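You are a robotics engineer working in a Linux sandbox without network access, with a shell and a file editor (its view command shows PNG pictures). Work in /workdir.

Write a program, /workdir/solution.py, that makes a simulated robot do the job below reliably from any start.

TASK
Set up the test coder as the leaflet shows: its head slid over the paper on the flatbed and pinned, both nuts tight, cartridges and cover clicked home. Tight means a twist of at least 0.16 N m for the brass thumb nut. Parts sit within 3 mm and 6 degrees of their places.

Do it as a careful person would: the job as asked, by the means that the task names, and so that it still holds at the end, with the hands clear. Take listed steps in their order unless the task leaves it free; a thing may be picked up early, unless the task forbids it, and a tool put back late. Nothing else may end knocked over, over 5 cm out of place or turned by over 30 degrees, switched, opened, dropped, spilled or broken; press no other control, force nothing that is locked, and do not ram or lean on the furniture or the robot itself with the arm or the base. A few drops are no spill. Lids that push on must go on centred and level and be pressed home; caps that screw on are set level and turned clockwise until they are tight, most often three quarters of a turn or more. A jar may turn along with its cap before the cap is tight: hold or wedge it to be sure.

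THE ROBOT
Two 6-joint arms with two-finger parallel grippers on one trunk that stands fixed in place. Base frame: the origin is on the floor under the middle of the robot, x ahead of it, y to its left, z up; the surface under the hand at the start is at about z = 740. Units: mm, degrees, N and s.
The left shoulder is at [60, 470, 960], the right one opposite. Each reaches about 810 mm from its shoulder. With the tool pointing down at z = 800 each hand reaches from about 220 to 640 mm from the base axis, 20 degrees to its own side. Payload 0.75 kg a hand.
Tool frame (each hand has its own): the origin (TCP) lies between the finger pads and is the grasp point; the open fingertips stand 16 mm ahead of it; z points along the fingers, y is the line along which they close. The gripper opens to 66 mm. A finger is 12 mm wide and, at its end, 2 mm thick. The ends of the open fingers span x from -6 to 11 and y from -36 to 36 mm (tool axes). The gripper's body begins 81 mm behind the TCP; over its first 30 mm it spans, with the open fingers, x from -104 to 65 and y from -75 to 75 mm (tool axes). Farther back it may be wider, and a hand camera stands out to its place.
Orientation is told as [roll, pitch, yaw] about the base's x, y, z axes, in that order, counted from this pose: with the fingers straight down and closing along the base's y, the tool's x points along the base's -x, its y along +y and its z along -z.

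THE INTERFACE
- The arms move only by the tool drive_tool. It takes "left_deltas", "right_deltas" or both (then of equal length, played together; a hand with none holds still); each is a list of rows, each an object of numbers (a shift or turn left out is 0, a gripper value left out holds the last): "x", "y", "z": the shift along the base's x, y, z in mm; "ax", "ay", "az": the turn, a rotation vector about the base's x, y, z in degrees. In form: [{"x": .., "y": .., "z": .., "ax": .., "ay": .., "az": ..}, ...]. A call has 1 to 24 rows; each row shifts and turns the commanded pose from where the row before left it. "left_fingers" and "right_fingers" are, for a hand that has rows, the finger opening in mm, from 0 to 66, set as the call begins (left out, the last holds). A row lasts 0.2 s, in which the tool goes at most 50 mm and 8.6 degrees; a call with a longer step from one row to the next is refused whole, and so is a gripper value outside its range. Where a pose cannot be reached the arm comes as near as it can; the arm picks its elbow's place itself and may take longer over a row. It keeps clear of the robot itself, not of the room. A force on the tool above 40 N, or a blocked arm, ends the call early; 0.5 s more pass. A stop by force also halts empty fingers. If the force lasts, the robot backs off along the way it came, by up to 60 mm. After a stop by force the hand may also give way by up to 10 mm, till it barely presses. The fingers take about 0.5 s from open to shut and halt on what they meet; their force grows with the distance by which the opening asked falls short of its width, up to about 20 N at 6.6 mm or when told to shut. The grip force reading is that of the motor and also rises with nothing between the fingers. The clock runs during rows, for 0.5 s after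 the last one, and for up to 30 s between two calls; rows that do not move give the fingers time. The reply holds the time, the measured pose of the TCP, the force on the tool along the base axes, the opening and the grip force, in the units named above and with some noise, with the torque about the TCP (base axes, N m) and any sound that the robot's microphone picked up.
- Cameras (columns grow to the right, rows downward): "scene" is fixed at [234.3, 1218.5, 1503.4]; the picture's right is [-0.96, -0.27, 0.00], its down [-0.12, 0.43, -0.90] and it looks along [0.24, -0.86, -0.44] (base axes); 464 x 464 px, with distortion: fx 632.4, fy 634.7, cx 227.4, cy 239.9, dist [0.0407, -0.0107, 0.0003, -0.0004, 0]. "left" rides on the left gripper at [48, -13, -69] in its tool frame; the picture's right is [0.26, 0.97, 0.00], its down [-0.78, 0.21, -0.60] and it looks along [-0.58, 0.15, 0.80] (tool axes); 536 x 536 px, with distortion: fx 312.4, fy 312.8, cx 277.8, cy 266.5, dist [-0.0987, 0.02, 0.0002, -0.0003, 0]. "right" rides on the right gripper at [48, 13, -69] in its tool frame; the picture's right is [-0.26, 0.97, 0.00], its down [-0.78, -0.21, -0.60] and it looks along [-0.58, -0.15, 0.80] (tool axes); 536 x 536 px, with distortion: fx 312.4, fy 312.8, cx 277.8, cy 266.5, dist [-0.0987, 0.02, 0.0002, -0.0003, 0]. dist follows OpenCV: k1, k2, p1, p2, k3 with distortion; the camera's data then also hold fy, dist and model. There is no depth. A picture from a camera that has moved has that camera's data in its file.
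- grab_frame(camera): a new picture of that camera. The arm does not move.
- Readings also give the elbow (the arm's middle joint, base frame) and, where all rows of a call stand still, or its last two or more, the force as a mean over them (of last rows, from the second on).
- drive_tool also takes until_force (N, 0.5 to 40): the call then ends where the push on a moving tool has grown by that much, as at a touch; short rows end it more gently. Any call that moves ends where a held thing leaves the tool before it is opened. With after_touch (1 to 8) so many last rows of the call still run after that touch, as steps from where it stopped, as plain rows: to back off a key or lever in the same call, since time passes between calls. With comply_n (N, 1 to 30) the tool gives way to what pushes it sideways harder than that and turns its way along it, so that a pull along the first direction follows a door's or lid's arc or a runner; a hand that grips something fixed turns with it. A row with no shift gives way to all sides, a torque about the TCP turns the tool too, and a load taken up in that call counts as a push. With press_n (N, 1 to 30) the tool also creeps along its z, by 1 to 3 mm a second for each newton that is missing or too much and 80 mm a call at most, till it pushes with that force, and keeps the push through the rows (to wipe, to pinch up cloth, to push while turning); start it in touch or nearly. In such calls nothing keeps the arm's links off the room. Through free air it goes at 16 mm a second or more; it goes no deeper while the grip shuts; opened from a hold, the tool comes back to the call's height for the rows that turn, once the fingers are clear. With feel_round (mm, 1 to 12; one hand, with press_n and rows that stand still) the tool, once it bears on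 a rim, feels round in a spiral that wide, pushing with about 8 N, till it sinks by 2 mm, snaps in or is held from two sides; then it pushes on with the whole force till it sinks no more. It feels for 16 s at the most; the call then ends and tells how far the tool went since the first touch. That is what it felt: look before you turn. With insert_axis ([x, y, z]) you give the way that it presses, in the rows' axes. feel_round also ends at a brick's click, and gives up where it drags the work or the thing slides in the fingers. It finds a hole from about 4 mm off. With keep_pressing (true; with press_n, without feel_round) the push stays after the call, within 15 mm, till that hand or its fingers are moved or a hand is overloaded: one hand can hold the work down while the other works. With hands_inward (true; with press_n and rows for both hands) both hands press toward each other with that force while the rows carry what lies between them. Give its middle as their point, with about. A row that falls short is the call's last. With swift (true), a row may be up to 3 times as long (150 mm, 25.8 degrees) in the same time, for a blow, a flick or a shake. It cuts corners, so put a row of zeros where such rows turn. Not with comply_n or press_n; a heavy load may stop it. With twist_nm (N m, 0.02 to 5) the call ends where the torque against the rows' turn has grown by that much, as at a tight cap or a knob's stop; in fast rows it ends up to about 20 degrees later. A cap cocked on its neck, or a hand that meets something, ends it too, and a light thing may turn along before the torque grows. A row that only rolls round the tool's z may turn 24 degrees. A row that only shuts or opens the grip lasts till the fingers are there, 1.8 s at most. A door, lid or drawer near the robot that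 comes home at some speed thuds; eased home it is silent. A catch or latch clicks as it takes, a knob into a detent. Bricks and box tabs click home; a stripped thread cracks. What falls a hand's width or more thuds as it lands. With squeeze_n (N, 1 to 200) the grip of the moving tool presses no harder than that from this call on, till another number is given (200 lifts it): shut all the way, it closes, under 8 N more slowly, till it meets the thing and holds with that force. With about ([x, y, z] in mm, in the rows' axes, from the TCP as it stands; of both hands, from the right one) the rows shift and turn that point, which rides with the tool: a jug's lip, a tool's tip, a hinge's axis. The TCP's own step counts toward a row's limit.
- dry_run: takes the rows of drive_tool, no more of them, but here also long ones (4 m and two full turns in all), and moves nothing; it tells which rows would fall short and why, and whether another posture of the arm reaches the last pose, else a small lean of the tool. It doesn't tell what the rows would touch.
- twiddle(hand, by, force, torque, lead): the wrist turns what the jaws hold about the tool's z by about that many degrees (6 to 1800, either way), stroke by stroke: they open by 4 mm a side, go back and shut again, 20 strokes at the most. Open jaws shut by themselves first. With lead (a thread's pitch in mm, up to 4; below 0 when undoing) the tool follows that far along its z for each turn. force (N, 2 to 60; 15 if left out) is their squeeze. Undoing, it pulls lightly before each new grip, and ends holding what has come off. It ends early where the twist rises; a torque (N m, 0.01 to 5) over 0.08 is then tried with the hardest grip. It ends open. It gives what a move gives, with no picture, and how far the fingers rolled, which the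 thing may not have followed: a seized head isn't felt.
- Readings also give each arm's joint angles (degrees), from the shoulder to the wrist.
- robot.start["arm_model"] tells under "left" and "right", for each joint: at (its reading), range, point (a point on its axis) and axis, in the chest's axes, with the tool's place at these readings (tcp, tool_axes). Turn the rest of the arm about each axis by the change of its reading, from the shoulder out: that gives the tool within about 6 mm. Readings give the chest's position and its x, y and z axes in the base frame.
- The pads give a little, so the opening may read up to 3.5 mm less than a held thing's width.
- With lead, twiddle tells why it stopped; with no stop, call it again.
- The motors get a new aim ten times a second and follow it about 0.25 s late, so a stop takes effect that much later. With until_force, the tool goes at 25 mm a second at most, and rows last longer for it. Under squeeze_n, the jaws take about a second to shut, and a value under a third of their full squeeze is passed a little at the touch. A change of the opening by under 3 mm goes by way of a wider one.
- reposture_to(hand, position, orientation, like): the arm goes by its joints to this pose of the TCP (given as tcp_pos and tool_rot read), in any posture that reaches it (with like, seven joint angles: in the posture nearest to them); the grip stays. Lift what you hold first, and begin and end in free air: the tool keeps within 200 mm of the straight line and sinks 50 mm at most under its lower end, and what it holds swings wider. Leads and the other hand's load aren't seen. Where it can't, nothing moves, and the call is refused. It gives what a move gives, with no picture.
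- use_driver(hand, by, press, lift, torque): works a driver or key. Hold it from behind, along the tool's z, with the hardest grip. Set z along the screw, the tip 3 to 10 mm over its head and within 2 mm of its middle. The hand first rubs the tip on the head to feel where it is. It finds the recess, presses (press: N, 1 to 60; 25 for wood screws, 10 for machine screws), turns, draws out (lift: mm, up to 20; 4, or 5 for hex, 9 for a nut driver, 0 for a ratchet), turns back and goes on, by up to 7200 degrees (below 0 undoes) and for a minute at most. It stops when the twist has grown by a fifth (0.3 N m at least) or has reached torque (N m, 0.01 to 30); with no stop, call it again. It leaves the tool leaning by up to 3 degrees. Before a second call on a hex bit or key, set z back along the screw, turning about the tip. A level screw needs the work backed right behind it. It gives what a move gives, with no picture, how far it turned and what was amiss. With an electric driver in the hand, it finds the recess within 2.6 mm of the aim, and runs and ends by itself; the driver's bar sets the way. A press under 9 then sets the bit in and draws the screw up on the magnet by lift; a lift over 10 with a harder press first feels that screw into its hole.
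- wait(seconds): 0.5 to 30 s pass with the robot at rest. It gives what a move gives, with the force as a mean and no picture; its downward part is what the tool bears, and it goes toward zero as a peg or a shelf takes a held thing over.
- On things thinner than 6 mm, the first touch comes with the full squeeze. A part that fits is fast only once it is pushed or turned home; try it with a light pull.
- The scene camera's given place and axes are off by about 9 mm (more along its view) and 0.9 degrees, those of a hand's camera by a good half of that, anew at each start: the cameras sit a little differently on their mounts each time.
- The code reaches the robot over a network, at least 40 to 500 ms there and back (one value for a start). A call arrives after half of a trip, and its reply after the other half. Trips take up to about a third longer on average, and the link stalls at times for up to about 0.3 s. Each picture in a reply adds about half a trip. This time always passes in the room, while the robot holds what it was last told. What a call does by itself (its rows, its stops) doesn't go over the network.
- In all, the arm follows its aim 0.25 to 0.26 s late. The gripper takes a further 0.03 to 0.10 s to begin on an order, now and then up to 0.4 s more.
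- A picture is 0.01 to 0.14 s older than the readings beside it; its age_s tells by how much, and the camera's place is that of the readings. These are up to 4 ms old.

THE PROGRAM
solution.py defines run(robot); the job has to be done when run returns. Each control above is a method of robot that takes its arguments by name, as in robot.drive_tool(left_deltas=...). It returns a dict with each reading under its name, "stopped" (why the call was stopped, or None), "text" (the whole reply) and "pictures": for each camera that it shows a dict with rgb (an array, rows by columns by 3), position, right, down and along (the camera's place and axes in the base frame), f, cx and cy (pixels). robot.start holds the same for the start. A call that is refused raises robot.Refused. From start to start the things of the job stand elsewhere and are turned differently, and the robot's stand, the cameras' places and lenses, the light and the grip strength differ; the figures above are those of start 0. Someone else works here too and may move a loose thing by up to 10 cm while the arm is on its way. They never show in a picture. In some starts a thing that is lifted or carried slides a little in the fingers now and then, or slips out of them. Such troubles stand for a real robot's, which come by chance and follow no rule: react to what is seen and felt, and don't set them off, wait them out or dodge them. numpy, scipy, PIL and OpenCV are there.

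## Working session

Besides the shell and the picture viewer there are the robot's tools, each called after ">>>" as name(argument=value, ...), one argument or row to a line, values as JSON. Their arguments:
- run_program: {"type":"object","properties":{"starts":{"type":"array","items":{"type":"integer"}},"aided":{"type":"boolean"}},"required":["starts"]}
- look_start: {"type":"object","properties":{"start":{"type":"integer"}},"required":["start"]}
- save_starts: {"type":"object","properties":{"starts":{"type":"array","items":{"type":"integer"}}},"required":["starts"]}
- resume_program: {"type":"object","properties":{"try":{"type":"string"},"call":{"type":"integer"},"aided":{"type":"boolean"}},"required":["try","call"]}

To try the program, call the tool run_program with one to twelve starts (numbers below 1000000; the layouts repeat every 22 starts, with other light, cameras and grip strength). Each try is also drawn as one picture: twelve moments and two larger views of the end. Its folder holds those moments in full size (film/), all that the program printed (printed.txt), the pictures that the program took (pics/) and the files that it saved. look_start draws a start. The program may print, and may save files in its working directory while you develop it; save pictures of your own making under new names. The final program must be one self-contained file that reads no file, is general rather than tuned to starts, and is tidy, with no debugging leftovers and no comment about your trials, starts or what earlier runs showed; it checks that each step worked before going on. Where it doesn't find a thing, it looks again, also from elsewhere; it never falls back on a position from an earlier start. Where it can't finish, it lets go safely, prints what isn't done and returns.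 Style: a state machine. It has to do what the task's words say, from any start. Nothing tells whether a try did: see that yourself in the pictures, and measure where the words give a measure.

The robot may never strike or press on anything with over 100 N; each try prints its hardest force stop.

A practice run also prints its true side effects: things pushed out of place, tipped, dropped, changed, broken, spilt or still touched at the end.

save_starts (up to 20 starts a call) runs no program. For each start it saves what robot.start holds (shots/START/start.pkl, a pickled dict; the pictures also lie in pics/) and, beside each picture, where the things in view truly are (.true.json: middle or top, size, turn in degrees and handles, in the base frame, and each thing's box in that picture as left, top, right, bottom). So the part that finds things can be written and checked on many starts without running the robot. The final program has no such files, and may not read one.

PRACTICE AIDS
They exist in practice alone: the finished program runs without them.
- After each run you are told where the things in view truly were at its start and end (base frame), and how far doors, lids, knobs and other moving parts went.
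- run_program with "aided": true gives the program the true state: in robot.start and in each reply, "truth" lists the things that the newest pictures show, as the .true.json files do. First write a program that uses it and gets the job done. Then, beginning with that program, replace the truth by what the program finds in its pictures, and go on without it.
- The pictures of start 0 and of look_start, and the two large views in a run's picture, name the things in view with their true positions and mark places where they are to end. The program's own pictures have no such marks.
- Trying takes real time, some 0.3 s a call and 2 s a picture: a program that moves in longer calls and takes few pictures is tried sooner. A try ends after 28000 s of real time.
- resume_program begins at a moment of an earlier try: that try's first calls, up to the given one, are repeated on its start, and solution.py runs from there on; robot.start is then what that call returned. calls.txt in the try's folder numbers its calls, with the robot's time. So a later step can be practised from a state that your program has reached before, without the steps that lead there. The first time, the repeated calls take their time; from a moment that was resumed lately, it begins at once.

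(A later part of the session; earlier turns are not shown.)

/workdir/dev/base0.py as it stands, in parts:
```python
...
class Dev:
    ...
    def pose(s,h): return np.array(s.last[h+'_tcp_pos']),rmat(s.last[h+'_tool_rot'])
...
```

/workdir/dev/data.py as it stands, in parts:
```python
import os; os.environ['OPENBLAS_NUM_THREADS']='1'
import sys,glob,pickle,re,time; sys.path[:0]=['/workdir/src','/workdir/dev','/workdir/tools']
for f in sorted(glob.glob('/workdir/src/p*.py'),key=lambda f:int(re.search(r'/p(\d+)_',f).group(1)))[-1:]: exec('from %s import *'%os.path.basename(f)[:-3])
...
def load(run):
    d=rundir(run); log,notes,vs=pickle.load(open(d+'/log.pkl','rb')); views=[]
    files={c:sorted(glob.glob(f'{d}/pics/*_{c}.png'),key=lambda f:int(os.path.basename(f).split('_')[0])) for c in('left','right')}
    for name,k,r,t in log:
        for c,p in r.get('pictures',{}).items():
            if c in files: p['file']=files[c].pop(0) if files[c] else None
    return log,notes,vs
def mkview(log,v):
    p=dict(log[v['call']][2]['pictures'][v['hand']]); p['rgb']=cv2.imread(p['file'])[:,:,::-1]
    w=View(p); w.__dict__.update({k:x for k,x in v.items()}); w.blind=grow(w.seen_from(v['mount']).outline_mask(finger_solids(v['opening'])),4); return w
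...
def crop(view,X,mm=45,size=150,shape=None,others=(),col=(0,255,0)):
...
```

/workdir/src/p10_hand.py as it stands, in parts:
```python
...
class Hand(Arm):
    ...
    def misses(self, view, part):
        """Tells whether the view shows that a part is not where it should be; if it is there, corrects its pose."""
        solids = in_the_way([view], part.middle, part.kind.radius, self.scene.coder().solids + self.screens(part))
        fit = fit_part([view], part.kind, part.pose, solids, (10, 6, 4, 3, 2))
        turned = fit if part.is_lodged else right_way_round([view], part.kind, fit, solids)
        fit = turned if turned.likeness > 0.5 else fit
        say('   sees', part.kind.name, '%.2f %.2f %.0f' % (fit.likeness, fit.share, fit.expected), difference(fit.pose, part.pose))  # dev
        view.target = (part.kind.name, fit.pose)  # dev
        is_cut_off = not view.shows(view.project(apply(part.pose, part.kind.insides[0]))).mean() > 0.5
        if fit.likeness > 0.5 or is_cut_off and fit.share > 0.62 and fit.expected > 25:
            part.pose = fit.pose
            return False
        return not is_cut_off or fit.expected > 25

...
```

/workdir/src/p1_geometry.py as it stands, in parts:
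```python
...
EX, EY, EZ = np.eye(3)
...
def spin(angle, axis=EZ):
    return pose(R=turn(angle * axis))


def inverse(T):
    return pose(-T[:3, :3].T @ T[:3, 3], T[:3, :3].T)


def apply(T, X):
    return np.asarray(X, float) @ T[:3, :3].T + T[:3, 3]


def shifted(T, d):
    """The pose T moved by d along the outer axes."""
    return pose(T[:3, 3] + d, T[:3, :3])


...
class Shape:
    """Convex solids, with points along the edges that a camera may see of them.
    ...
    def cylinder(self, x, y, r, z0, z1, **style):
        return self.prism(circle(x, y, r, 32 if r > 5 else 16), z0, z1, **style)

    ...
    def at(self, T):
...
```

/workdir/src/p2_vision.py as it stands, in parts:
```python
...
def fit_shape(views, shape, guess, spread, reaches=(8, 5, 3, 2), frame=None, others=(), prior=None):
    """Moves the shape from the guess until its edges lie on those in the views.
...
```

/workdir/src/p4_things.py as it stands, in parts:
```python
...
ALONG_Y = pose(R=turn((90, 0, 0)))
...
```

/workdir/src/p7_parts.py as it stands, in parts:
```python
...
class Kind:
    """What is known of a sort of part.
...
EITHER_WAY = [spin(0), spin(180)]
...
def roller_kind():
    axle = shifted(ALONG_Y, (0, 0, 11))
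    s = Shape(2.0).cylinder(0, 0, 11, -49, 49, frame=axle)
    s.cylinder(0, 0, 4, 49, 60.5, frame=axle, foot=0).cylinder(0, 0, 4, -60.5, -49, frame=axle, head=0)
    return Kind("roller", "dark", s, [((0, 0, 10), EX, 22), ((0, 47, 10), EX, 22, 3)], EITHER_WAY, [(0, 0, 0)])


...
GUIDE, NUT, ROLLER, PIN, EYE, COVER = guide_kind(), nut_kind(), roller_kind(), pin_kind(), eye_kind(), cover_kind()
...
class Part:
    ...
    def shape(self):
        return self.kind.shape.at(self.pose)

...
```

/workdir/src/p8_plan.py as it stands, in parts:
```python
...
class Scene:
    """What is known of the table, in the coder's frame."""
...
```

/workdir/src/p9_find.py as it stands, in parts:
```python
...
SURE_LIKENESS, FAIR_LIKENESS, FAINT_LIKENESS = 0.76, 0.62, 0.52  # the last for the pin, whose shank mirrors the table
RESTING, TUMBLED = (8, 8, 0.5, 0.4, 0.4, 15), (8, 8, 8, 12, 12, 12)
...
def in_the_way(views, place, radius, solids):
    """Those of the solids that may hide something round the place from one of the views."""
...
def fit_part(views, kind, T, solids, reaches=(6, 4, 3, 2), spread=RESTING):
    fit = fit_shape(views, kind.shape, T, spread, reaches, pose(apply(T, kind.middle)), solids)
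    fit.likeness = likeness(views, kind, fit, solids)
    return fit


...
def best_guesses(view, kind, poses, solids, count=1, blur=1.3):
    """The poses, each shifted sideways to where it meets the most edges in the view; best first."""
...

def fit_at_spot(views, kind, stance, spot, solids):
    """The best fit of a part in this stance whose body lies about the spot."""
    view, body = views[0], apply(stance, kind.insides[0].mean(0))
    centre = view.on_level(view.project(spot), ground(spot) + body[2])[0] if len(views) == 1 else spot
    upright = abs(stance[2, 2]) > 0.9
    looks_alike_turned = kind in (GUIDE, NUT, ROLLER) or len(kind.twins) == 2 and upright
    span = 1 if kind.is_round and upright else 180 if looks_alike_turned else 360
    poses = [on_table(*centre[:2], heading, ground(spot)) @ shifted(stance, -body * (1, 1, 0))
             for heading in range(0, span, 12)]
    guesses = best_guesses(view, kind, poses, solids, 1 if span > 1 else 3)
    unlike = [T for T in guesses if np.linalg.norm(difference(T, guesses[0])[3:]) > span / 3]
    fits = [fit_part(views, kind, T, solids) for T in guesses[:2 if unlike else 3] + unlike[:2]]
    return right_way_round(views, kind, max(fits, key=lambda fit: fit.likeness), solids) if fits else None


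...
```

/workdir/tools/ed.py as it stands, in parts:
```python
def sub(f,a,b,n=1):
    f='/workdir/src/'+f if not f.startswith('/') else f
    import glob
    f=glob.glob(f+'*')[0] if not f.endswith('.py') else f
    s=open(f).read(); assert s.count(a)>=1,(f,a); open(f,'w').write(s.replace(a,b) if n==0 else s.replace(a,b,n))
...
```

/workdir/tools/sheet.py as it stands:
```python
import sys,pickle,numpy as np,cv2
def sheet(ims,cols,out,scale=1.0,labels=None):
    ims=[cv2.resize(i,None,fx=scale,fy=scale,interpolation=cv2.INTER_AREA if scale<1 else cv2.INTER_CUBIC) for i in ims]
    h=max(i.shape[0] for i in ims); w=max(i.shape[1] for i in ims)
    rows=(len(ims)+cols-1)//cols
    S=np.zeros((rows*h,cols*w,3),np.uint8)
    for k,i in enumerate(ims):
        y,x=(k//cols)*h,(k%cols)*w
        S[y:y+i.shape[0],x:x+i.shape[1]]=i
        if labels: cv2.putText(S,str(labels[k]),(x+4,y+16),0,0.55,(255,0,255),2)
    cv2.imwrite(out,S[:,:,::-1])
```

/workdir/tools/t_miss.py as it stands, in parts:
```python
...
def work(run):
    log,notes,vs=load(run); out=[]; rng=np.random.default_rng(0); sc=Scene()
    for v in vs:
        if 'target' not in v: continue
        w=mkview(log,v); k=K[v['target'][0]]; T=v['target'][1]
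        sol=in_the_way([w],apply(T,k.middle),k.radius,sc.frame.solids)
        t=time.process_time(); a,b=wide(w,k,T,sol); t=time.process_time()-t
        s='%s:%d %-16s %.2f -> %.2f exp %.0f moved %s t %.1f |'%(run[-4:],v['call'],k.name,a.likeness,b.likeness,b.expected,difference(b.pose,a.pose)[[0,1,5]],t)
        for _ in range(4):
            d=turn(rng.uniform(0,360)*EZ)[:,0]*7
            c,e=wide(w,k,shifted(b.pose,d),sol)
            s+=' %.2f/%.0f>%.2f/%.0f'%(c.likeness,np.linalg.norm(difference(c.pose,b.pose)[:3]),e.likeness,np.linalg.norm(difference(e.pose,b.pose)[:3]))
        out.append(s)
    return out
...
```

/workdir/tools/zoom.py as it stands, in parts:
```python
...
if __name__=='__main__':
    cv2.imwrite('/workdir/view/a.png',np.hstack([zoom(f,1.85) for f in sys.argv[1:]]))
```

```bash
cd /workdir; sed -i "s/if 'target' not in v: continue/if not v.get('target'): continue/; s/Pool(4)/Pool(2)/" tools/t_miss.py; time python3 tools/t_miss.py 046_start2094 046_start2028 046_start2116
```

```text
2094:33 paper guide      0.83 -> 0.83 exp 142 moved [0. 0. 0.] t 0.0 | 0.10/9>0.83/0 0.12/8>0.83/0 0.40/9>0.83/0 0.40/9>0.83/0
2094:58 paper guide      0.72 -> 0.72 exp 142 moved [0. 0. 0.] t 0.1 | 0.72/0>0.72/0 0.44/3>0.72/0 0.14/8>0.72/0 0.12/8>0.72/0
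2094:82 thumb nut        0.84 -> 0.84 exp 108 moved [0. 0. 0.] t 0.0 | 0.18/10>0.84/0 0.35/3>0.84/0 0.21/4>0.84/0 0.36/3>0.84/0
2094:175 thumb nut        0.75 -> 0.75 exp 108 moved [0. 0. 0.] t 0.0 | 0.14/10>0.75/0 0.23/5>0.75/0 0.18/10>0.75/0 0.31/5>0.75/0
2094:280 roller           0.81 -> 0.81 exp 158 moved [0. 0. 0.] t 0.0 | 0.77/4>0.77/4 0.56/8>0.82/0 0.74/6>0.74/6 0.55/8>0.79/3
2094:297 roller           0.25 -> 0.35 exp 107 moved [-9.4  3.9 13.6] t 0.1 | 0.29/3>0.29/3 0.31/7>0.31/7 0.33/3>0.33/3 0.36/2>0.36/2
2094:317 roller           0.77 -> 0.77 exp 94 moved [0. 0. 0.] t 0.0 | 0.77/0>0.77/0 0.37/3>0.78/0 0.77/1>0.77/1 0.47/1>0.78/0
2094:357 roller           0.75 -> 0.75 exp 156 moved [0. 0. 0.] t 0.1 | 0.34/8>0.76/0 0.74/7>0.74/7 0.34/8>0.73/7 0.44/5>0.74/7
2094:399 roller           0.08 -> 0.25 exp 107 moved [ 19.1 -20.5   5. ] t 0.1 | 0.19/6>0.29/13 0.17/7>0.17/7 0.19/7>0.19/7 0.23/7>0.23/7
2094:430 roller           0.13 -> 0.28 exp 112 moved [ 27.3 -15.1  -8.9] t 0.1 | 0.19/8>0.19/8 0.14/4>0.29/11 0.15/4>0.27/0 0.19/8>0.27/2
2028:32 paper guide      0.81 -> 0.81 exp 144 moved [0. 0. 0.] t 0.0 | 0.09/9>0.81/0 0.11/8>0.81/0 0.37/9>0.81/0 0.39/8>0.81/0
2028:56 paper guide      0.78 -> 0.78 exp 137 moved [0. 0. 0.] t 0.0 | 0.42/6>0.78/0 0.42/6>0.78/0 0.09/8>0.78/0 0.09/7>0.78/0
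2028:81 thumb nut        0.73 -> 0.73 exp 108 moved [0. 0. 0.] t 0.1 | 0.25/3>0.73/0 0.14/7>0.73/0 0.32/4>0.73/0 0.22/4>0.73/0
2028:171 thumb nut        0.78 -> 0.78 exp 108 moved [0. 0. 0.] t 0.0 | 0.25/4>0.81/0 0.22/3>0.81/0 0.27/3>0.81/0 0.36/3>0.81/0
2028:272 roller           0.82 -> 0.82 exp 136 moved [0. 0. 0.] t 0.0 | 0.23/6>0.85/3 0.12/7>0.85/3 0.75/6>0.85/3 0.17/7>0.85/3
2028:288 roller           0.62 -> 0.62 exp 94 moved [0. 0. 0.] t 0.1 | 0.35/7>0.62/0 0.63/0>0.63/0 0.62/0>0.62/0 0.62/0>0.62/0
2028:328 roller           0.74 -> 0.74 exp 150 moved [0. 0. 0.] t 0.1 | 0.70/7>0.70/7 0.23/6>0.70/7 0.67/5>0.67/5 0.38/5>0.75/0
2028:379 lock pin         0.74 -> 0.74 exp 95 moved [0. 0. 0.] t 0.1 | 0.17/9>0.74/0 0.53/1>0.74/0 0.17/9>0.74/0 0.17/9>0.74/0
2028:406 black cartridge  0.78 -> 0.78 exp 132 moved [0. 0. 0.] t 0.0 | 0.31/4>0.79/0 0.39/4>0.79/0 0.45/7>0.79/0 0.28/3>0.79/0
2028:426 black cartridge  0.78 -> 0.78 exp 117 moved [0. 0. 0.] t 0.0 | 0.41/5>0.78/0 0.37/6>0.78/0 0.27/9>0.78/0 0.53/2>0.78/0
2028:447 black cartridge  0.83 -> 0.83 exp 163 moved [0. 0. 0.] t 0.0 | 0.31/4>0.84/0 0.42/8>0.84/0 0.29/4>0.84/0 0.42/8>0.84/0
2028:473 blue cartridge   0.81 -> 0.81 exp 144 moved [0. 0. 0.] t 0.0 | 0.19/5>0.80/0 0.32/7>0.80/0 0.36/9>0.80/0 0.45/5>0.80/0
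2028:490 blue cartridge   0.82 -> 0.82 exp 133 moved [0. 0. 0.] t 0.0 | 0.15/7>0.82/0 0.53/6>0.82/0 0.49/8>0.82/0 0.82/0>0.82/0
2028:515 red cartridge    0.78 -> 0.78 exp 145 moved [0. 0. 0.] t 0.0 | 0.48/6>0.78/0 0.31/7>0.78/0 0.43/6>0.78/0 0.31/7>0.78/0
2028:532 red cartridge    0.80 -> 0.80 exp 113 moved [0. 0. 0.] t 0.0 | 0.29/3>0.80/0 0.44/11>0.80/0 0.44/6>0.80/0 0.15/7>0.80/0
2028:560 cover            0.96 -> 0.96 exp 155 moved [0. 0. 0.] t 0.0 | 0.52/10>0.97/0 0.27/4>0.97/0 0.13/5>0.97/0 0.97/0>0.97/0
2028:577 cover            0.74 -> 0.74 exp 202 moved [0. 0. 0.] t 0.1 | 0.22/8>0.74/0 0.38/6>0.74/0 0.09/9>0.74/0 0.41/1>0.74/0
2028:598 photo eye        0.85 -> 0.85 exp 127 moved [0. 0. 0.] t 0.0 | 0.85/0>0.85/0 0.10/5>0.85/0 0.10/4>0.85/0 0.28/3>0.85/0
2028:615 photo eye        0.94 -> 0.94 exp 78 moved [0. 0. 0.] t 0.0 | 0.95/0>0.95/0 0.94/0>0.94/0 0.10/6>0.95/0 0.95/0>0.95/0
2116:33 paper guide      0.84 -> 0.84 exp 137 moved [0. 0. 0.] t 0.0 | 0.17/8>0.84/0 0.14/7>0.84/0 0.11/8>0.84/0 0.43/4>0.84/0
2116:56 paper guide      0.86 -> 0.86 exp 138 moved [0. 0. 0.] t 0.0 | 0.12/8>0.86/0 0.42/9>0.86/0 0.15/8>0.86/0 0.15/8>0.86/0
2116:84 thumb nut        0.83 -> 0.83 exp 106 moved [0. 0. 0.] t 0.0 | 0.25/5>0.83/0 0.36/3>0.83/0 0.22/5>0.83/0 0.83/0>0.83/0
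2116:179 thumb nut        0.71 -> 0.71 exp 106 moved [0. 0. 0.] t 0.1 | 0.21/4>0.74/0 0.20/7>0.72/0 0.62/1>0.72/0 0.25/7>0.71/0
2116:277 roller           0.82 -> 0.82 exp 141 moved [0. 0. 0.] t 0.0 | 0.24/8>0.52/23 0.16/7>0.82/0 0.77/6>0.77/6 0.31/4>0.81/0
2116:293 roller           0.80 -> 0.80 exp 99 moved [0. 0. 0.] t 0.0 | 0.30/8>0.70/6 0.77/2>0.77/2 0.80/0>0.80/0 0.59/10>0.80/0
2116:329 roller           0.81 -> 0.81 exp 143 moved [0. 0. 0.] t 0.0 | 0.66/6>0.81/0 0.40/5>0.76/7 0.33/5>0.81/0 0.30/5>0.80/0
2116:379 lock pin         0.00 -> 0.00 exp 90 moved [0. 0. 0.] t 0.1 | 0.00/7>0.00/7 0.00/7>0.00/7 0.00/7>0.00/7 0.00/7>0.00/7
2116:388 lock pin         0.74 -> 0.74 exp 95 moved [0. 0. 0.] t 0.1 | 0.36/5>0.74/0 0.50/4>0.74/0 0.15/5>0.74/0 0.28/7>0.74/0
2116:390 lock pin         0.68 -> 0.68 exp 95 moved [0. 0. 0.] t 0.1 | 0.18/4>0.68/0 0.33/4>0.68/0 0.35/9>0.68/0 0.18/4>0.68/0
2116:408 lock pin         0.83 -> 0.83 exp 95 moved [0. 0. 0.] t 0.0 | 0.13/8>0.83/0 0.54/3>0.83/0 0.19/8>0.83/0 0.54/3>0.83/0
2116:433 black cartridge  0.81 -> 0.81 exp 95 moved [0. 0. 0.] t 0.0 | 0.82/0>0.82/0 0.83/0>0.83/0 0.29/4>0.83/0 0.66/1>0.83/0
2116:448 black cartridge  0.90 -> 0.90 exp 78 moved [0. 0. 0.] t 0.0 | 0.31/5>0.90/0 0.71/4>0.90/0 0.69/4>0.90/0 0.60/8>0.90/0
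2116:474 blue cartridge   0.88 -> 0.88 exp 145 moved [0. 0. 0.] t 0.0 | 0.28/6>0.88/0 0.88/0>0.88/0 0.28/3>0.88/0 0.43/9>0.88/0
2116:491 blue cartridge   0.81 -> 0.81 exp 123 moved [0. 0. 0.] t 0.0 | 0.73/0>0.81/0 0.46/9>0.81/0 0.81/0>0.81/0 0.17/7>0.81/0
2116:516 red cartridge    0.82 -> 0.82 exp 144 moved [0. 0. 0.] t 0.0 | 0.39/9>0.83/0 0.30/7>0.83/0 0.30/7>0.83/0 0.14/7>0.83/0
2116:533 red cartridge    0.87 -> 0.87 exp 126 moved [0. 0. 0.] t 0.0 | 0.54/6>0.87/0 0.30/6>0.87/0 0.87/0>0.87/0 0.87/0>0.87/0
2116:559 cover            0.95 -> 0.95 exp 155 moved [0. 0. 0.] t 0.0 | 0.07/6>0.95/0 0.11/5>0.95/0 0.95/0>0.95/0 0.58/4>0.95/0
2116:575 cover            0.75 -> 0.75 exp 198 moved [0. 0. 0.] t 0.1 | 0.30/4>0.77/0 0.77/0>0.77/0 0.15/7>0.77/0 0.31/4>0.77/0
2116:596 photo eye        0.84 -> 0.84 exp 121 moved [0. 0. 0.] t 0.0 | 0.84/0>0.84/0 0.84/0>0.84/0 0.84/0>0.84/0 0.84/0>0.84/0
2116:613 photo eye        0.94 -> 0.94 exp 79 moved [0. 0. 0.] t 0.0 | 0.30/3>0.94/0 0.31/2>0.94/0 0.31/2>0.94/0 0.30/3>0.94/0
real	0m11.002s
user	0m17.559s
sys	0m0.124s
```

```bash
cd /workdir; cat > tools/t_miss2.py <<'EOF'
import sys; sys.path.insert(0,'/workdir/dev')
from data import *
ims=[]; sc=Scene()
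for run in sorted(glob.glob('runs/046_*')):
    log,notes,vs=load(os.path.basename(run))
    for v in vs:
        if not v.get('target') or v['target'][0]!='roller' or v['target'][1][2,3]<15: continue
        w=mkview(log,v); T=v['target'][1]; k=ROLLER
        sol=in_the_way([w],apply(T,k.middle),k.radius,sc.frame.solids)
        fits=[fit_part([w],k,T@pose((0,d,0)),sol,(10,6,4,3,2)) for d in (-12,-9,-6,-3,0,3,6,9,12)]
        print(run[-4:],v['call'],' '.join('%.2f@%.0f'%(f.likeness,(inverse(T)@f.pose)[1,3]) for f in fits))
        b=max(fits,key=lambda f:f.likeness)
        if b.likeness>.5:
            im=crop(w,apply(b.pose,k.middle),k.radius+25,300,k.shape.at(b.pose)); cv2.putText(im,'%s:%d'%(run[-4:],v['call']),(3,14),0,.5,(255,255,0)); ims.append(im)
sheet(ims,5,'/workdir/view/a.png')
EOF
python3 tools/t_miss2.py
```

```text
1038 284 0.62@-9 0.70@-5 0.78@-0 0.79@0 0.79@0 0.79@0 0.77@1 0.61@11 0.61@11
1038 322 0.66@-7 0.69@-6 0.71@-5 0.71@-5 0.75@0 0.75@0 0.71@7 0.72@7 0.62@10
2006 301 0.58@-12 0.73@-3 0.73@-3 0.81@-0 0.81@-0 0.80@-0 0.80@-0 0.55@10 0.52@12
2006 340 0.69@-10 0.69@-10 0.74@-5 0.74@-5 0.72@2 0.72@2 0.70@3 0.58@8 0.59@13
2028 288 0.60@-12 0.62@-6 0.63@-0 0.63@0 0.62@0 0.62@0 0.62@0 0.49@10 0.49@10
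2028 328 0.65@-6 0.65@-6 0.68@-5 0.68@-5 0.74@0 0.68@3 0.70@7 0.70@7 0.59@12
2050 294 0.65@-10 0.71@-6 0.79@-0 0.78@0 0.77@0 0.77@0 0.77@0 0.57@10 0.58@11
2050 333 0.66@-7 0.65@-6 0.69@-5 0.69@-5 0.71@0 0.71@0 0.70@7 0.70@7 0.62@10
2072 288 0.63@-9 0.70@-6 0.71@-5 0.80@0 0.80@0 0.80@3 0.80@3 0.79@3 0.65@7
2072 324 0.60@-10 0.61@-10 0.62@-5 0.76@0 0.76@0 0.75@4 0.82@7 0.82@7 0.82@7
2094 297 0.24@-13 0.21@-10 0.28@-6 0.26@-4 0.25@-0 0.25@6 0.26@6 0.29@10 0.31@11
2094 317 0.57@-12 0.77@-1 0.77@-1 0.77@-0 0.77@-0 0.77@-0 0.77@0 0.69@2 0.51@12
2094 357 0.65@-7 0.65@-7 0.66@-6 0.75@0 0.75@0 0.74@4 0.73@5 0.74@8 0.66@10
2116 293 0.61@-11 0.76@-2 0.81@-0 0.81@0 0.80@0 0.80@0 0.80@0 0.60@10 0.58@10
2116 329 0.66@-6 0.66@-6 0.66@-6 0.81@0 0.81@0 0.73@4 0.73@5 0.76@7 0.66@9
2138 298 0.62@-8 0.65@-6 0.79@0 0.79@0 0.79@0 0.79@0 0.78@0 0.58@10 0.58@10
2138 334 0.57@-11 0.60@-8 0.75@-3 0.76@-0 0.76@-0 0.75@-0 0.66@5 0.59@10 0.58@10
2138 370 0.62@-12 0.63@-7 0.66@-4 0.73@-2 0.73@0 0.76@5 0.76@5 0.66@10 0.66@10
```

View /workdir/view/a.png

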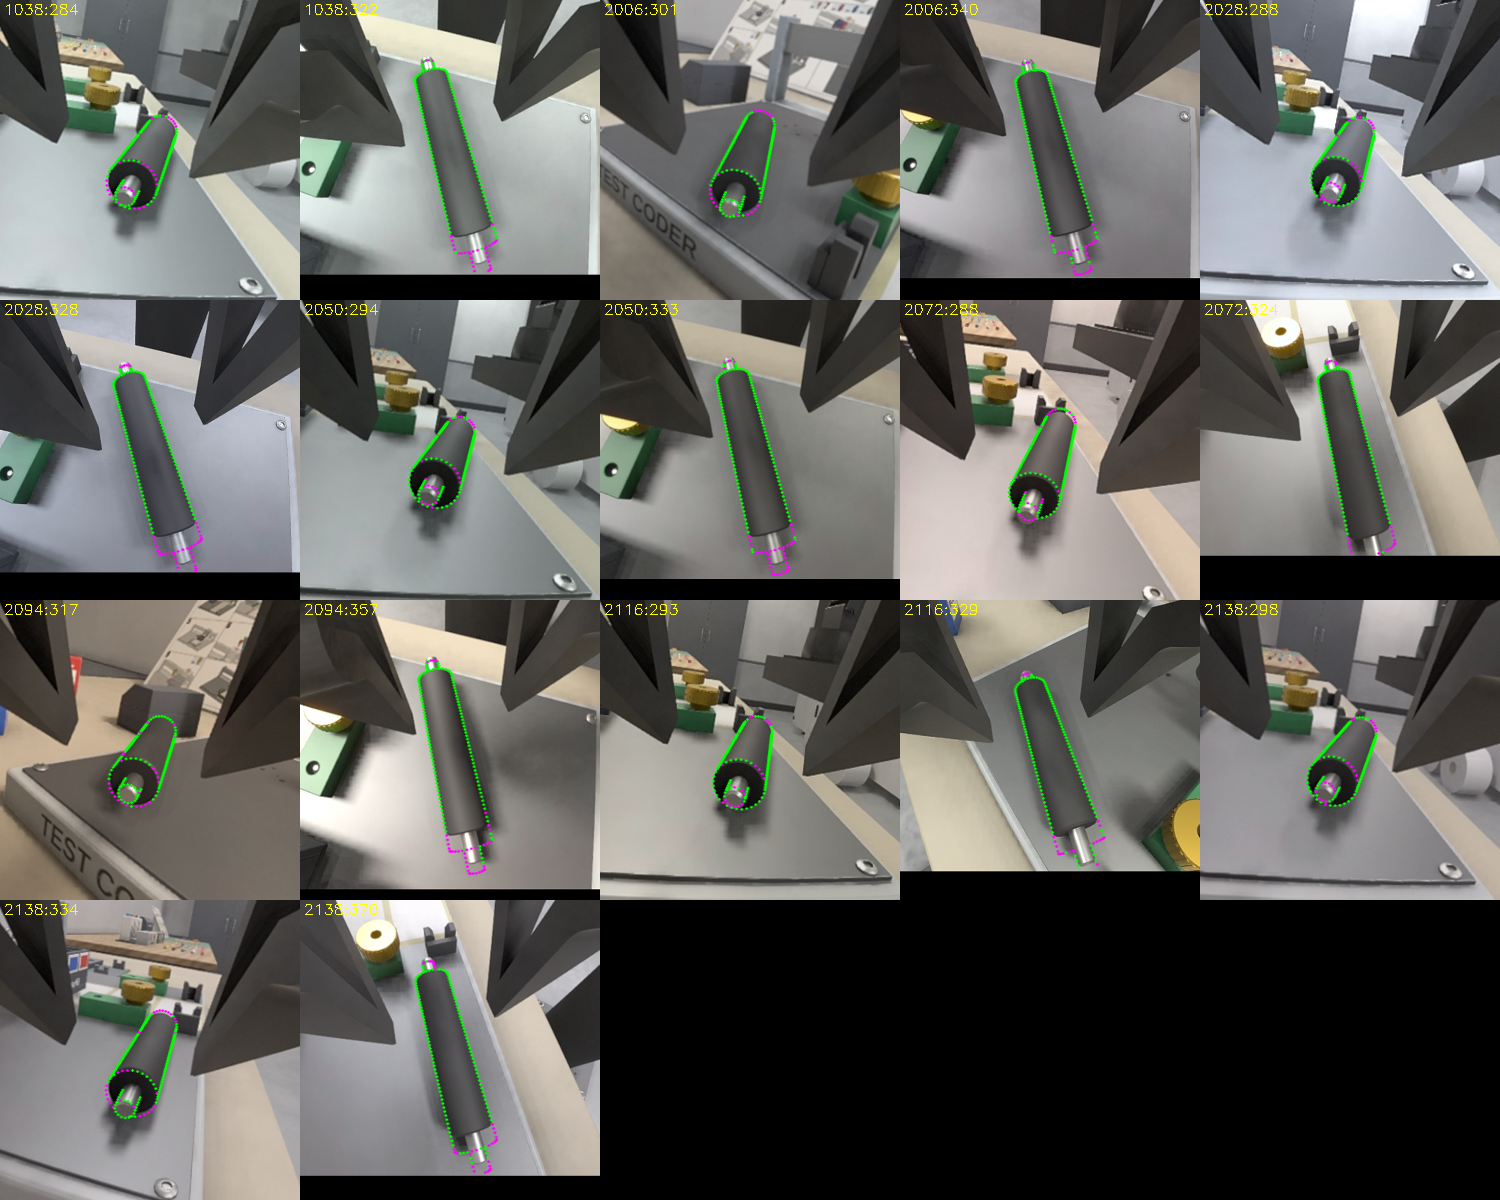

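```bash
cd /workdir; python3 - <<'EOF'
import json,glob,collections
c=collections.Counter()
for f in glob.glob('shots/*/**/*.true.json',recursive=True)[:400]:
    d=json.load(open(f)); d=d if isinstance(d,list) else d.get('things',d)
    for t in d:
        if 'roller' in t['name']: c[str(t.get('size'))]+=1
print(c)
EOF
cat src/p4_things.py | sed -n 1,71p; grep -n "ROLLER\|RAKE_TIP" src/p8_plan.py src/p10_hand.py src/p6_sight.py
cat > tools/t_roll.py <<'EOF'
import sys; sys.path.insert(0,'/workdir/dev')
from data import *
sc=Scene(); S=[]
for run in sorted(glob.glob('runs/046_*')):
    log,notes,vs=load(os.path.basename(run))
    for v in vs:
        if v.get('target') and v['target'][0]=='roller' and v['call'] not in (297,399,430): S.append((run[-4:],v['call'],mkview(log,v),v['target'][1]))
def shape(h,e):
    axle = shifted(ALONG_Y, (0, 0, 11))
    s = Shape(2.0).cylinder(0, 0, 11, -h, h, frame=axle)
    return s.cylinder(0, 0, 4, h, e, frame=axle, foot=0).cylinder(0, 0, 4, -e, -h, frame=axle, head=0)
for name,sel in (('rack',lambda s:s[3][2,3]<15),('bed',lambda s:s[3][2,3]>15)):
  print(name)
  for h in (44,45,45.5,46,47,49):
    row=[]
    for e in (56,57,58,59,60.5):
        sh=shape(h,e)
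        row.append(np.mean([max(fit_shape([w],sh,T@pose((0,d,0)),RESTING,(10,6,4,3,2),pose(apply(T,ROLLER.middle)),in_the_way([w],T[:3,3],70,sc.frame.solids)).share for d in(-4,0,4)) for r,c,w,T in filter(sel,S)]))
    print(h,np.round(np.array(row)*100,1))
EOF
python3 tools/t_roll.py
```

```text
Counter({'[121.0, 22.0, 22.0]': 372})
from p3_gripper import *  # local
# ---------------------------------------------------------------------------------------------
# The coder. Its frame has the origin on the table, under the paper's middle line, with x away
# from the robot. All planning is done in this frame.
# ---------------------------------------------------------------------------------------------

BED = 22.9
STUD_X, DOWEL_X, STUD_Y, STUD_TOP = -54.6, -22.6, 61.1, 47.0
FORK_X, FORK_TOP, FORK_END_TOP = -96.7, 44.6, 38.5
RAIL_X, CARRIAGE_TOP = 114.8, 121.7
HOLDER_X, HOLDER_TOP, BAY_FLOOR, BAY_PITCH = 34.4, 68.6, 33.0, 24.05
RING_Y, RING_TOP = 57.15, 64.1
RACK_X, RACK_Y, RACK_TOP = 120.4, -250.2, 14.6
HEAD_PARKED = 145.3

ALONG_Y = pose(R=turn((90, 0, 0)))
FACING_ROBOT = pose(R=np.array([[0, 0, -1], [-1, 0, 0], [0, 1, 0]]))


def ground(X):
    """The height of what a part would rest on at these places: the flatbed or the table."""
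    return BED * ((X[..., 0] > -115) & (X[..., 0] < 132) & (X[..., 1] > -129) & (X[..., 1] < 230))


def on_rack(X):
    return (np.abs(X[..., 0] - 90) < 52) & (np.abs(X[..., 1] - RACK_Y) < 76)


def coder_frame():
    """The flatbed with its paper, studs, forks and rail, and the rack beside it."""
    s = Shape(4.0)
    s.box(-114.8, 132, -129, 229.6, 0, 22, weight=0.2, crease=0, head=0)
    s.patch(rectangle(-110.9, 94.1, 49.2, 222.3), BED, weight=0.6, sides=(1, 2, 3))
    s.patch(rectangle(-110.9, 94.1, -122.3, -49.2), BED, weight=0.6, sides=(0, 1, 3))
    s.patch(rectangle(-113.4, 130, -49.2, 49.2), BED, (0.7, 0.6, -0.3), sides=(0, 2))
    for k in range(5):
        x = -110.8 + 52.1 * k
        s.patch(rectangle(x, x + 46, -43.4, 43.4), BED, (-0.3, -0.1, 0.95), 1.2, None if k < 4 else (3,))
    for side in (1, -1):
        s.cylinder(STUD_X, side * STUD_Y, 2.9, BED, STUD_TOP, weight=0.5, crease=0, head=0)
        s.cylinder(DOWEL_X, side * STUD_Y, 2.9, BED, 34, weight=0.5, crease=0, head=0)
        s.box(FORK_X - 10.9, FORK_X + 10.9, *sorted((side * 61.55, side * 65.05)), BED, FORK_END_TOP, crease=0.3)
        for way in (1, -1):
            prong = np.array([(4.6, BED), (10.9, BED), (10.9, FORK_TOP), (7.2, FORK_TOP), (4.6, 40.9)])
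            s.prism((prong * (way, 1) + (FORK_X, 0))[::way], *sorted((side * 53.27, side * 61.05)),
                    crease=0.3, frame=ALONG_Y)
            s.box(*sorted((61.5 + way * 5.3, 61.5 + way * 11.8)), *sorted((RACK_Y + side * 52, RACK_Y + side * 60)),
                  1, 22.6, weight=0.5, crease=0.3, foot=0)
    s.cylinder(152, 43, 22, -57, 57, weight=0, frame=ALONG_Y)
    s.box(100.4, 128.7, 216.8, 228.1, 22, 116.5, weight=0.6, crease=0.2, foot=0)
    s.box(100.4, 128.7, -127.6, -116.6, 22, 116.5, weight=0.6, crease=0.2, foot=0)
    s.box(104.6, 125, -120, 220, 79.3, 110.4).hole(RAIL_X, 0, 4.46, 110.4)
    s.box(101.3, 139.4, RACK_Y - 75, RACK_Y + 75, 0, RACK_TOP, foot=0)
    s.hole(RACK_X, RACK_Y + 40, 4.55, RACK_TOP).hole(RACK_X, RACK_Y - 40, 9.4, RACK_TOP)
    s.patch(rectangle(39.4, 101.3, RACK_Y - 75, RACK_Y + 75), 1, DARK, 0.5, (0, 2, 3))
    return s


def coder_head():
    """The carriage with the cartridge holder and the ring, standing over the paper."""
    s = Shape(3.0)
    s.box(94.6, 134.8, -31.7, 31.7, 113, CARRIAGE_TOP, foot=0).hole(RAIL_X, 0, 4.46, CARRIAGE_TOP)
    s.box(94.6, 103.5, -31.7, 31.7, 44, 114, weight=0.6, crease=0.3, head=0)
    s.box(126, 134.8, -31.7, 31.7, 70, 114, weight=0)
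    s.box(57, 96, -19.8, 19.8, 48, 63.8, weight=0.5, crease=0.3, foot=0)
    s.box(10.05, 58.75, -38.4, 38.4, BAY_FLOOR, HOLDER_TOP, foot=0.3)
    for y in (-BAY_PITCH, 0, BAY_PITCH):
        s.patch(rectangle(HOLDER_X - 20.55, HOLDER_X + 20.55, y - 10.47, y + 10.47), HOLDER_TOP, DARK)
        s.patch(rectangle(y - 10.75, y + 10.75, 52, 67.3), -10.05, BRIGHT, 0.6, (1, 2, 3), FACING_ROBOT)
    s.cylinder(HOLDER_X, RING_Y, 14.55, 51.4, RING_TOP, weight=0.6, crease=0.4, foot=0.3)
    return s.hole(HOLDER_X, RING_Y, 9.36, RING_TOP, 0.8)
src/p8_plan.py:10:RAKE_TIP = np.array([0, -60.5, 11])  # in the roller's frame
src/p8_plan.py:295:    back = ((part.middle - apply(part.pose, part.kind.points)) @ way).max() + RAKE_TIP[2] + RAKE_GAP
src/p8_plan.py:297:    places[:, :3, :3], places[:, :3, 3] = turns, part.middle * (1, 1, 0) - back * way + 6 * EZ - turns @ RAKE_TIP
src/p8_plan.py:300:        if is_free and np.linalg.norm(apply(grasp.pose, PINCH) - RAKE_TIP) > 95 and -0.9 < grasp.pose[1, 2] < -0.5:
src/p8_plan.py:301:            tools, load = places @ grasp.pose, apply(inverse(grasp.pose), ROLLER.skin)
src/p8_plan.py:350:        spots = free_spots(scene, obstacles, 32 if kind is ROLLER else kind.radius)
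src/p8_plan.py:360:        if kind is ROLLER:
rack
44 [79.9 80.5 81.9 82.1 82.6]
45 [83.4 83.5 83.7 86.  87.7]
45.5 [86.8 86.2 86.6 88.9 90. ]
46 [85.8 85.2 85.3 87.3 89.8]
47 [82.7 82.7 84.5 85.5 84.9]
49 [87.4 86.4 85.1 85.2 84.4]
bed
44 [82.2 84.2 85.8 84.5 82.8]
45 [84.2 85.5 87.2 89.6 86.7]
45.5 [85.4 86.1 87.6 90.6 88.9]
46 [83.  83.5 84.8 87.5 88.6]
47 [80.8 81.4 82.7 83.6 84.9]
49 [79.9 78.9 78.1 78.4 79.2]
```

```bash
cd /workdir; grep -h "RAKED\|RAKE cost" runs/046_start2138/say.txt runs/046_start2050/say.txt runs/046_start2006/say.txt | cut -c1-110; sed -n 1,16p src/p8_plan.py; sed -n 280,322p src/p8_plan.py; grep -h "TRY roller" runs/046*/say.txt | cut -c1-120
```

```text
[307] RAKE cost 5.5 q [  42.9   63.4   38.1  -21.9   31.6 -155.4] axle [-8.7  4.3 99.5]
[311]   RAKED 0 68.0 [-3.   1.3 59.3] [-12.3  12.1  -0.4]
[312]   RAKED 0 15 [-0.4  0.4 11. ] [-1.8  2.   1.3]
[313]   RAKED 0 0 [ 1.1 -1.2  1.5] [ 1.  -2.3  1.8]
[314]   RAKED 0 0 [0.1 1.  0.7] [-6.5  6.4  0.7]
[315]   RAKED 9.6 0 [-2.4 10.2 -7.8] [ 13.9 -13.6  -5. ]
[316]   RAKED 24.0 0 [ 0.7 25.2  0.5] [ 12.1 -11.9  -4.8]
[317]   RAKED 40.0 0 [ 0.8 41.1  0.3] [  9.  -11.   -5.4]
[318]   RAKED 60.0 0 [-1.1 58.2 -0.8] [ 9.6 -9.3 -4.9]
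[319]   RAKED 80.0 0 [ 0.5 79.1  0. ] [ 9.6 -9.1 -5. ]
[342] RAKE cost 3.7 q [ 31.6  59.2  47.3  32.5  28.1 136.3] axle [  0.  -0. 100.]
[346]   RAKED 0 68.0 [-0.6 -0.4 67.4] [-11.4   7.1  -1.3]
[347]   RAKED 0 15 [-0.4 -0.3 15.2] [ 1.2 -1.2  2.3]
[348]   RAKED 0 0 [-0.1  0.  -0.5] [ 0.3 -0.4  1.7]
[349]   RAKED 0 0 [-0.3  0.6 -0.7] [-1.1  1.1 -2.2]
[350]   RAKED 9.6 0 [-3.1  7.  -5.4] [13.9 -7.8 -4.2]
[351]   RAKED 24.0 0 [ 0.6 25.9 -2.5] [12.1 -7.1 -5.8]
[352]   RAKED 40.0 0 [ 0.9 39.2  0.2] [12.5 -6.6 -5.6]
[353]   RAKED 60.0 0 [-1.5 60.3  0.1] [11.6 -7.1 -4.7]
[354]   RAKED 80.0 0 [-0.7 79.4  0.2] [10.8 -5.4 -5.2]
[302] RAKE cost 5.4 q [  42.9   63.7   37.1  -21.3   32.2 -155.9] axle [-8.7  4.3 99.5]
[306]   RAKED 0 68.0 [-2.5  1.7 59.4] [-5.5  6.2 -0.3]
[307]   RAKED 0 15 [-1.2  1.  14.8] [ 0.9 -1.   0.9]
[308]   RAKED 0 0 [-0.6 -1.6 -0.8] [-8.9  9.8  0.8]
[309]   RAKED 0 0 [-1.9  1.3 -6.2] [ 12.4 -11.5  -3.4]
[310]   RAKED 9.6 0 [-1.  10.1 -6.2] [ 12.4 -11.5  -5.7]
[311]   RAKED 24.0 0 [-1.3 25.3 -1.3] [ 13.  -11.8  -5.3]
[312]   RAKED 40.0 0 [ 0.3 40.2 -0.9] [ 11.8 -10.7  -5.2]
[313]   RAKED 60.0 0 [ 0.2 59.2  1.6] [10.6 -9.8 -4.5]
[314]   RAKED 80.0 0 [ 0.9 79.9  1.9] [10.4 -8.9 -4.4]
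[309] RAKE cost 6.1 q [  43.3   65.8   34.7  -28.4   31.1 -144.5] axle [ 0.   4.4 99.9]
[314]   RAKED 0 68.0 [-1.6  2.  63.4] [-10.8  10.6  -1.3]
[315]   RAKED 0 15 [-0.6  1.1 12.6] [ 1.4 -0.7  2.6]
[316]   RAKED 0 0 [-2.1  1.1 -4.4] [-8.6  8.5  3.1]
[317]   RAKED 0 0 [ 1.6 -0.7 -1.5] [  9.7 -11.2  -3.6]
[318]   RAKED 9.6 0 [-1.3  8.9 -3.1] [ 11.6 -12.9  -5.5]
[319]   RAKED 24.0 0 [-1.4 24.5 -1.7] [  9.  -10.   -4.6]
[320]   RAKED 40.0 0 [ 0.2 39.2  0.2] [10.2 -9.4 -5.3]
[321]   RAKED 60.0 0 [ 0.3 60.2  1.1] [ 8.6 -9.1 -5.1]
[322]   RAKED 80.0 0 [-0.3 79.4  0.3] [ 8.9 -7.9 -5.1]
from p7_parts import *  # local
# ---------------------------------------------------------------------------------------------
# The scene, free space and the choice of grasps.
# ---------------------------------------------------------------------------------------------

HOVER, LET_GO = 45.0, 9.0
SPARE_OPENINGS = ((20, 0), (10, 1.0))
FINGER_ROOM, BODY_ROOM, ARM_ROOM, FAR = 1.5, 3.0, 42.0, 30.0
COARSE, FINE = 22, 9  # the pitch of the points that stand for the hand's body
RAKE_TIP = np.array([0, -60.5, 11])  # in the roller's frame
RAKE_GAP, RAKE_STROKE, RAKE_HOVER, RAKE_SAG = 7.0, 80.0, 68.0, 3.0
TRUNK_EDGE = np.array([180.0, 848.0])  # x and z within which the robot keeps its hands from its trunk


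@functools.lru_cache
def hand_points(name, pitch=COARSE):
    moves = place_moves(hand, obstacles, place @ seat.kind.twins, grasps, seat.lead)
    if seat.kind is NUT:
        moves = [NO_MOVE if grasp.pose[2, 2] > -0.997 else move for grasp, move in zip(grasps, moves)]
        for move in moves:
            move.cost += 4 * strain(hand.calibration.joints(move.tool[None]))[0] if move.cost < np.inf else 0
    return moves


def rake_moves(hand, scene, part, grasps):
    """For each grasp, the best way to draw a part along the rail toward the hand's side with the upright roller."""
    way = -hand.side * EY
    obstacles, angles = scene.obstacles(part), grid((0, 2.5, 5), np.arange(-15, 16, 5), np.arange(0, 360, 5))
    swept = apply(part.pose, part.kind.skin) + np.multiply.outer(np.linspace(0, RAKE_STROKE, 6), way)[:, None]
    is_free = obstacles.gaps(swept + 8 * EZ).min() > 3
    turns = about(0, hand.side * angles[:, 0]) @ about(1, angles[:, 1]) @ about(2, angles[:, 2]) @ ALONG_Y[:3, :3]
    back = ((part.middle - apply(part.pose, part.kind.points)) @ way).max() + RAKE_TIP[2] + RAKE_GAP
    places = np.tile(np.eye(4), (len(turns), 1, 1))
    places[:, :3, :3], places[:, :3, 3] = turns, part.middle * (1, 1, 0) - back * way + 6 * EZ - turns @ RAKE_TIP
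    moves = [NO_MOVE] * len(grasps)
    for k, grasp in enumerate(grasps):
        if is_free and np.linalg.norm(apply(grasp.pose, PINCH) - RAKE_TIP) > 95 and -0.9 < grasp.pose[1, 2] < -0.5:
            tools, load = places @ grasp.pose, apply(inverse(grasp.pose), ROLLER.skin)
            costs = np.max([way_costs(hand, obstacles, raised(tools, -RAKE_SAG), grasp.width, each, load, FINE)
                            for each in (RAKE_STROKE * way, RAKE_HOVER * EZ)], 0) + np.square(angles[:, 0] / 6)
            best = costs.argmin()
            moves[k] = Move(costs[best], hand, tools[best], way, grasp.width, grasp, places[best])
    return moves


def head_move(hand, scene, target, grasp):
    """The move that grips the head with this grasp, at what it costs along the way to the target."""
    opening, costs = grasp.width + 12, []
    for head_y in (target, (scene.head_y + target) / 2, scene.head_y):
        tool = shifted(grasp.pose, head_y * EY)
        if reach_costs(hand, tool[None])[0] == np.inf:
            return NO_MOVE
        costs.append(way_costs(hand, scene.with_head_at(head_y).obstacles(), tool[None], opening, HOVER * EZ)[0])
    return Move(np.mean(costs) + grasp.cost, hand, tool, HOVER * EZ, opening, grasp)


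def free_spots(scene, obstacles, radius):
    """Places on the table or the flatbed with that much room round them."""
    spots = grid(*(np.arange(low + radius + 25, high - radius - 25, 26) for low, high in scene.table), [0])
[337]   TRY roller None miss [-0.2 -0.8  3.3] slid [-0.1  0.8 -0.9] 3.2
[344]   TRY roller [0.6 0.8 0. ] miss [-0.4  0.   2.9] slid [-0.4  2.3 -2.2] 8.0
[350]   TRY roller [-0.6 -0.8  0. ] miss [0.5 0.8 4.2] slid [-1.1 -0.6 -1.9] 4.3
[356]   TRY roller None miss [-0.6 -0.3  3.2] slid [ 0.1  2.4 -1.5] 4.6
[362]   TRY roller [-0.6  0.8  0. ] miss [ 0.3 -0.4  3.6] slid [ 0.6  1.1 -2. ] 6.0
[368]   TRY roller [ 0.6 -0.8  0. ] miss [1.  1.2 2.9] slid [-0.5 -3.1 -4.1] 1.5
[355]   TRY roller None miss [-1.6 -0.8  1.8] slid [ 0.1 -1.3 -2.5] 4.9
[361]   TRY roller [0.6 0.8 0. ] miss [0.7 2.2 3.5] slid [ 0.5  1.5 -4. ] 3.0
[344]   TRY roller None miss [-0.1 -0.2  3.5] slid [ 0.6 -0.4 -1.8] 3.8
[351]   TRY roller [0.6 0.8 0. ] miss [ 0.3 -0.5  2. ] slid [ 0.3  1.3 -4.1] 2.4
[358]   TRY roller [-0.6 -0.8  0. ] miss [-0.  -0.2  2.1] slid [-0.   2.6 -0.5] -3.6
[351]   TRY roller None miss [0.5 0.2 4. ] slid [-0.8 -1.8 -3. ] 1.2
[363]   TRY roller [0.6 0.8 0. ] miss [0.2 0.5 4.6] slid [ 0.1  1.4 -3.6] 3.8
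[340]   TRY roller None miss [-0.8 -0.7  1.9] slid [-0.3 -1.6 -3.1] 2.2
[345]   TRY roller None miss [0.6 0.8 3.5] slid [ 0.1  0.2 -1.9] 3.5
[352]   TRY roller [0.6 0.8 0. ] miss [0.7 0.1 3. ] slid [ 0.2 -0.1 -3.6] 4.0
[359]   TRY roller [-0.6 -0.8  0. ] miss [0.5 1.1 3.7] slid [-0.   2.2 -1.3] -2.4
[384]   TRY roller None miss [1.3 1.2 3.6] slid [ 0.1 -1.1 -3.3] -0.4
```

```bash
cd /workdir; PYTHONPATH=tools python3 - <<'EOF'
from ed import *
sub('src/p7_parts.py','''    s = Shape(2.0).cylinder(0, 0, 11, -49, 49, frame=axle)
    s.cylinder(0, 0, 4, 49, 60.5, frame=axle, foot=0).cylinder(0, 0, 4, -60.5, -49, frame=axle, head=0)
    return Kind("roller", "dark", s, [((0, 0, 10), EX, 22), ((0, 47, 10), EX, 22, 3)], EITHER_WAY, [(0, 0, 0)])''',
'''    s = Shape(2.0).cylinder(0, 0, 11, -45.5, 45.5, frame=axle)
    s.cylinder(0, 0, 4, 45.5, 60, frame=axle, foot=0).cylinder(0, 0, 4, -60, -45.5, frame=axle, head=0)
    return Kind("roller", "dark", s, [((0, 0, 10), EX, 22), ((0, 43.5, 10), EX, 22, 3)], EITHER_WAY, [(0, 0, 0)])''')
sub('src/p8_plan.py','back * way + 6 * EZ - turns','back * way + 8 * EZ - turns')
sub('src/p9_find.py','''def fit_at_spot(views''','''def fit_near(view, kind, T, solids):
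    """The fit of a resting part, seen from close by, that lies at this pose or a little beside it."""
    fit = fit_part([view], kind, T, solids, (10, 6, 4, 3, 2))
    if fit.likeness > SURE_LIKENESS:
        return fit
    middle = pose(apply(T, kind.middle))
    poses = [middle @ spin(angle) @ inverse(middle) @ T for angle in (0, -7, 7, -14, 14)]
    guesses = best_guesses(view, kind, poses, solids, 2, 2.5)[:4]
    best = max((fit_part([view], kind, guess, solids, (8, 6, 4, 3, 2)) for guess in guesses),
               key=lambda each: each.likeness, default=fit)
    return best if best.likeness > max(fit.likeness + 0.06, FAIR_LIKENESS) else fit


def fit_at_spot(views''')
sub('src/p10_hand.py','''        fit = fit_part([view], part.kind, part.pose, solids, (10, 6, 4, 3, 2))
        turned =''','''        fit = fit_near(view, part.kind, part.pose, solids)
        turned =''')
EOF
cat tools/ed.py; grep -n "def fit_near" -A3 src/p9_find.py; grep -n "45.5" src/p7_parts.py | head -3
```

```text
def sub(f,a,b,n=1):
    f='/workdir/src/'+f if not f.startswith('/') else f
    import glob
    f=glob.glob(f+'*')[0] if not f.endswith('.py') else f
    s=open(f).read(); assert s.count(a)>=1,(f,a); open(f,'w').write(s.replace(a,b) if n==0 else s.replace(a,b,n))
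def cut(f,a,b,new):
    """replaces from a up to (not including) b; b=None: to the end"""
    import glob
    f='/workdir/src/'+f if not f.startswith('/') else f
    f=glob.glob(f+'*')[0] if not f.endswith('.py') else f
    s=open(f).read(); i=s.index(a); j=len(s) if b is None else s.index(b,i+1); open(f,'w').write(s[:i]+new+s[j:])Traceback (most recent call last):
  File "<stdin>", line 2, in <module>
  File "/workdir/tools/ed.py", line 5, in sub
    s=open(f).read(); assert s.count(a)>=1,(f,a); open(f,'w').write(s.replace(a,b) if n==0 else s.replace(a,b,n))
      ~~~~^^^
FileNotFoundError: [Errno 2] No such file or directory: '/workdir/src/src/p7_parts.py'
```

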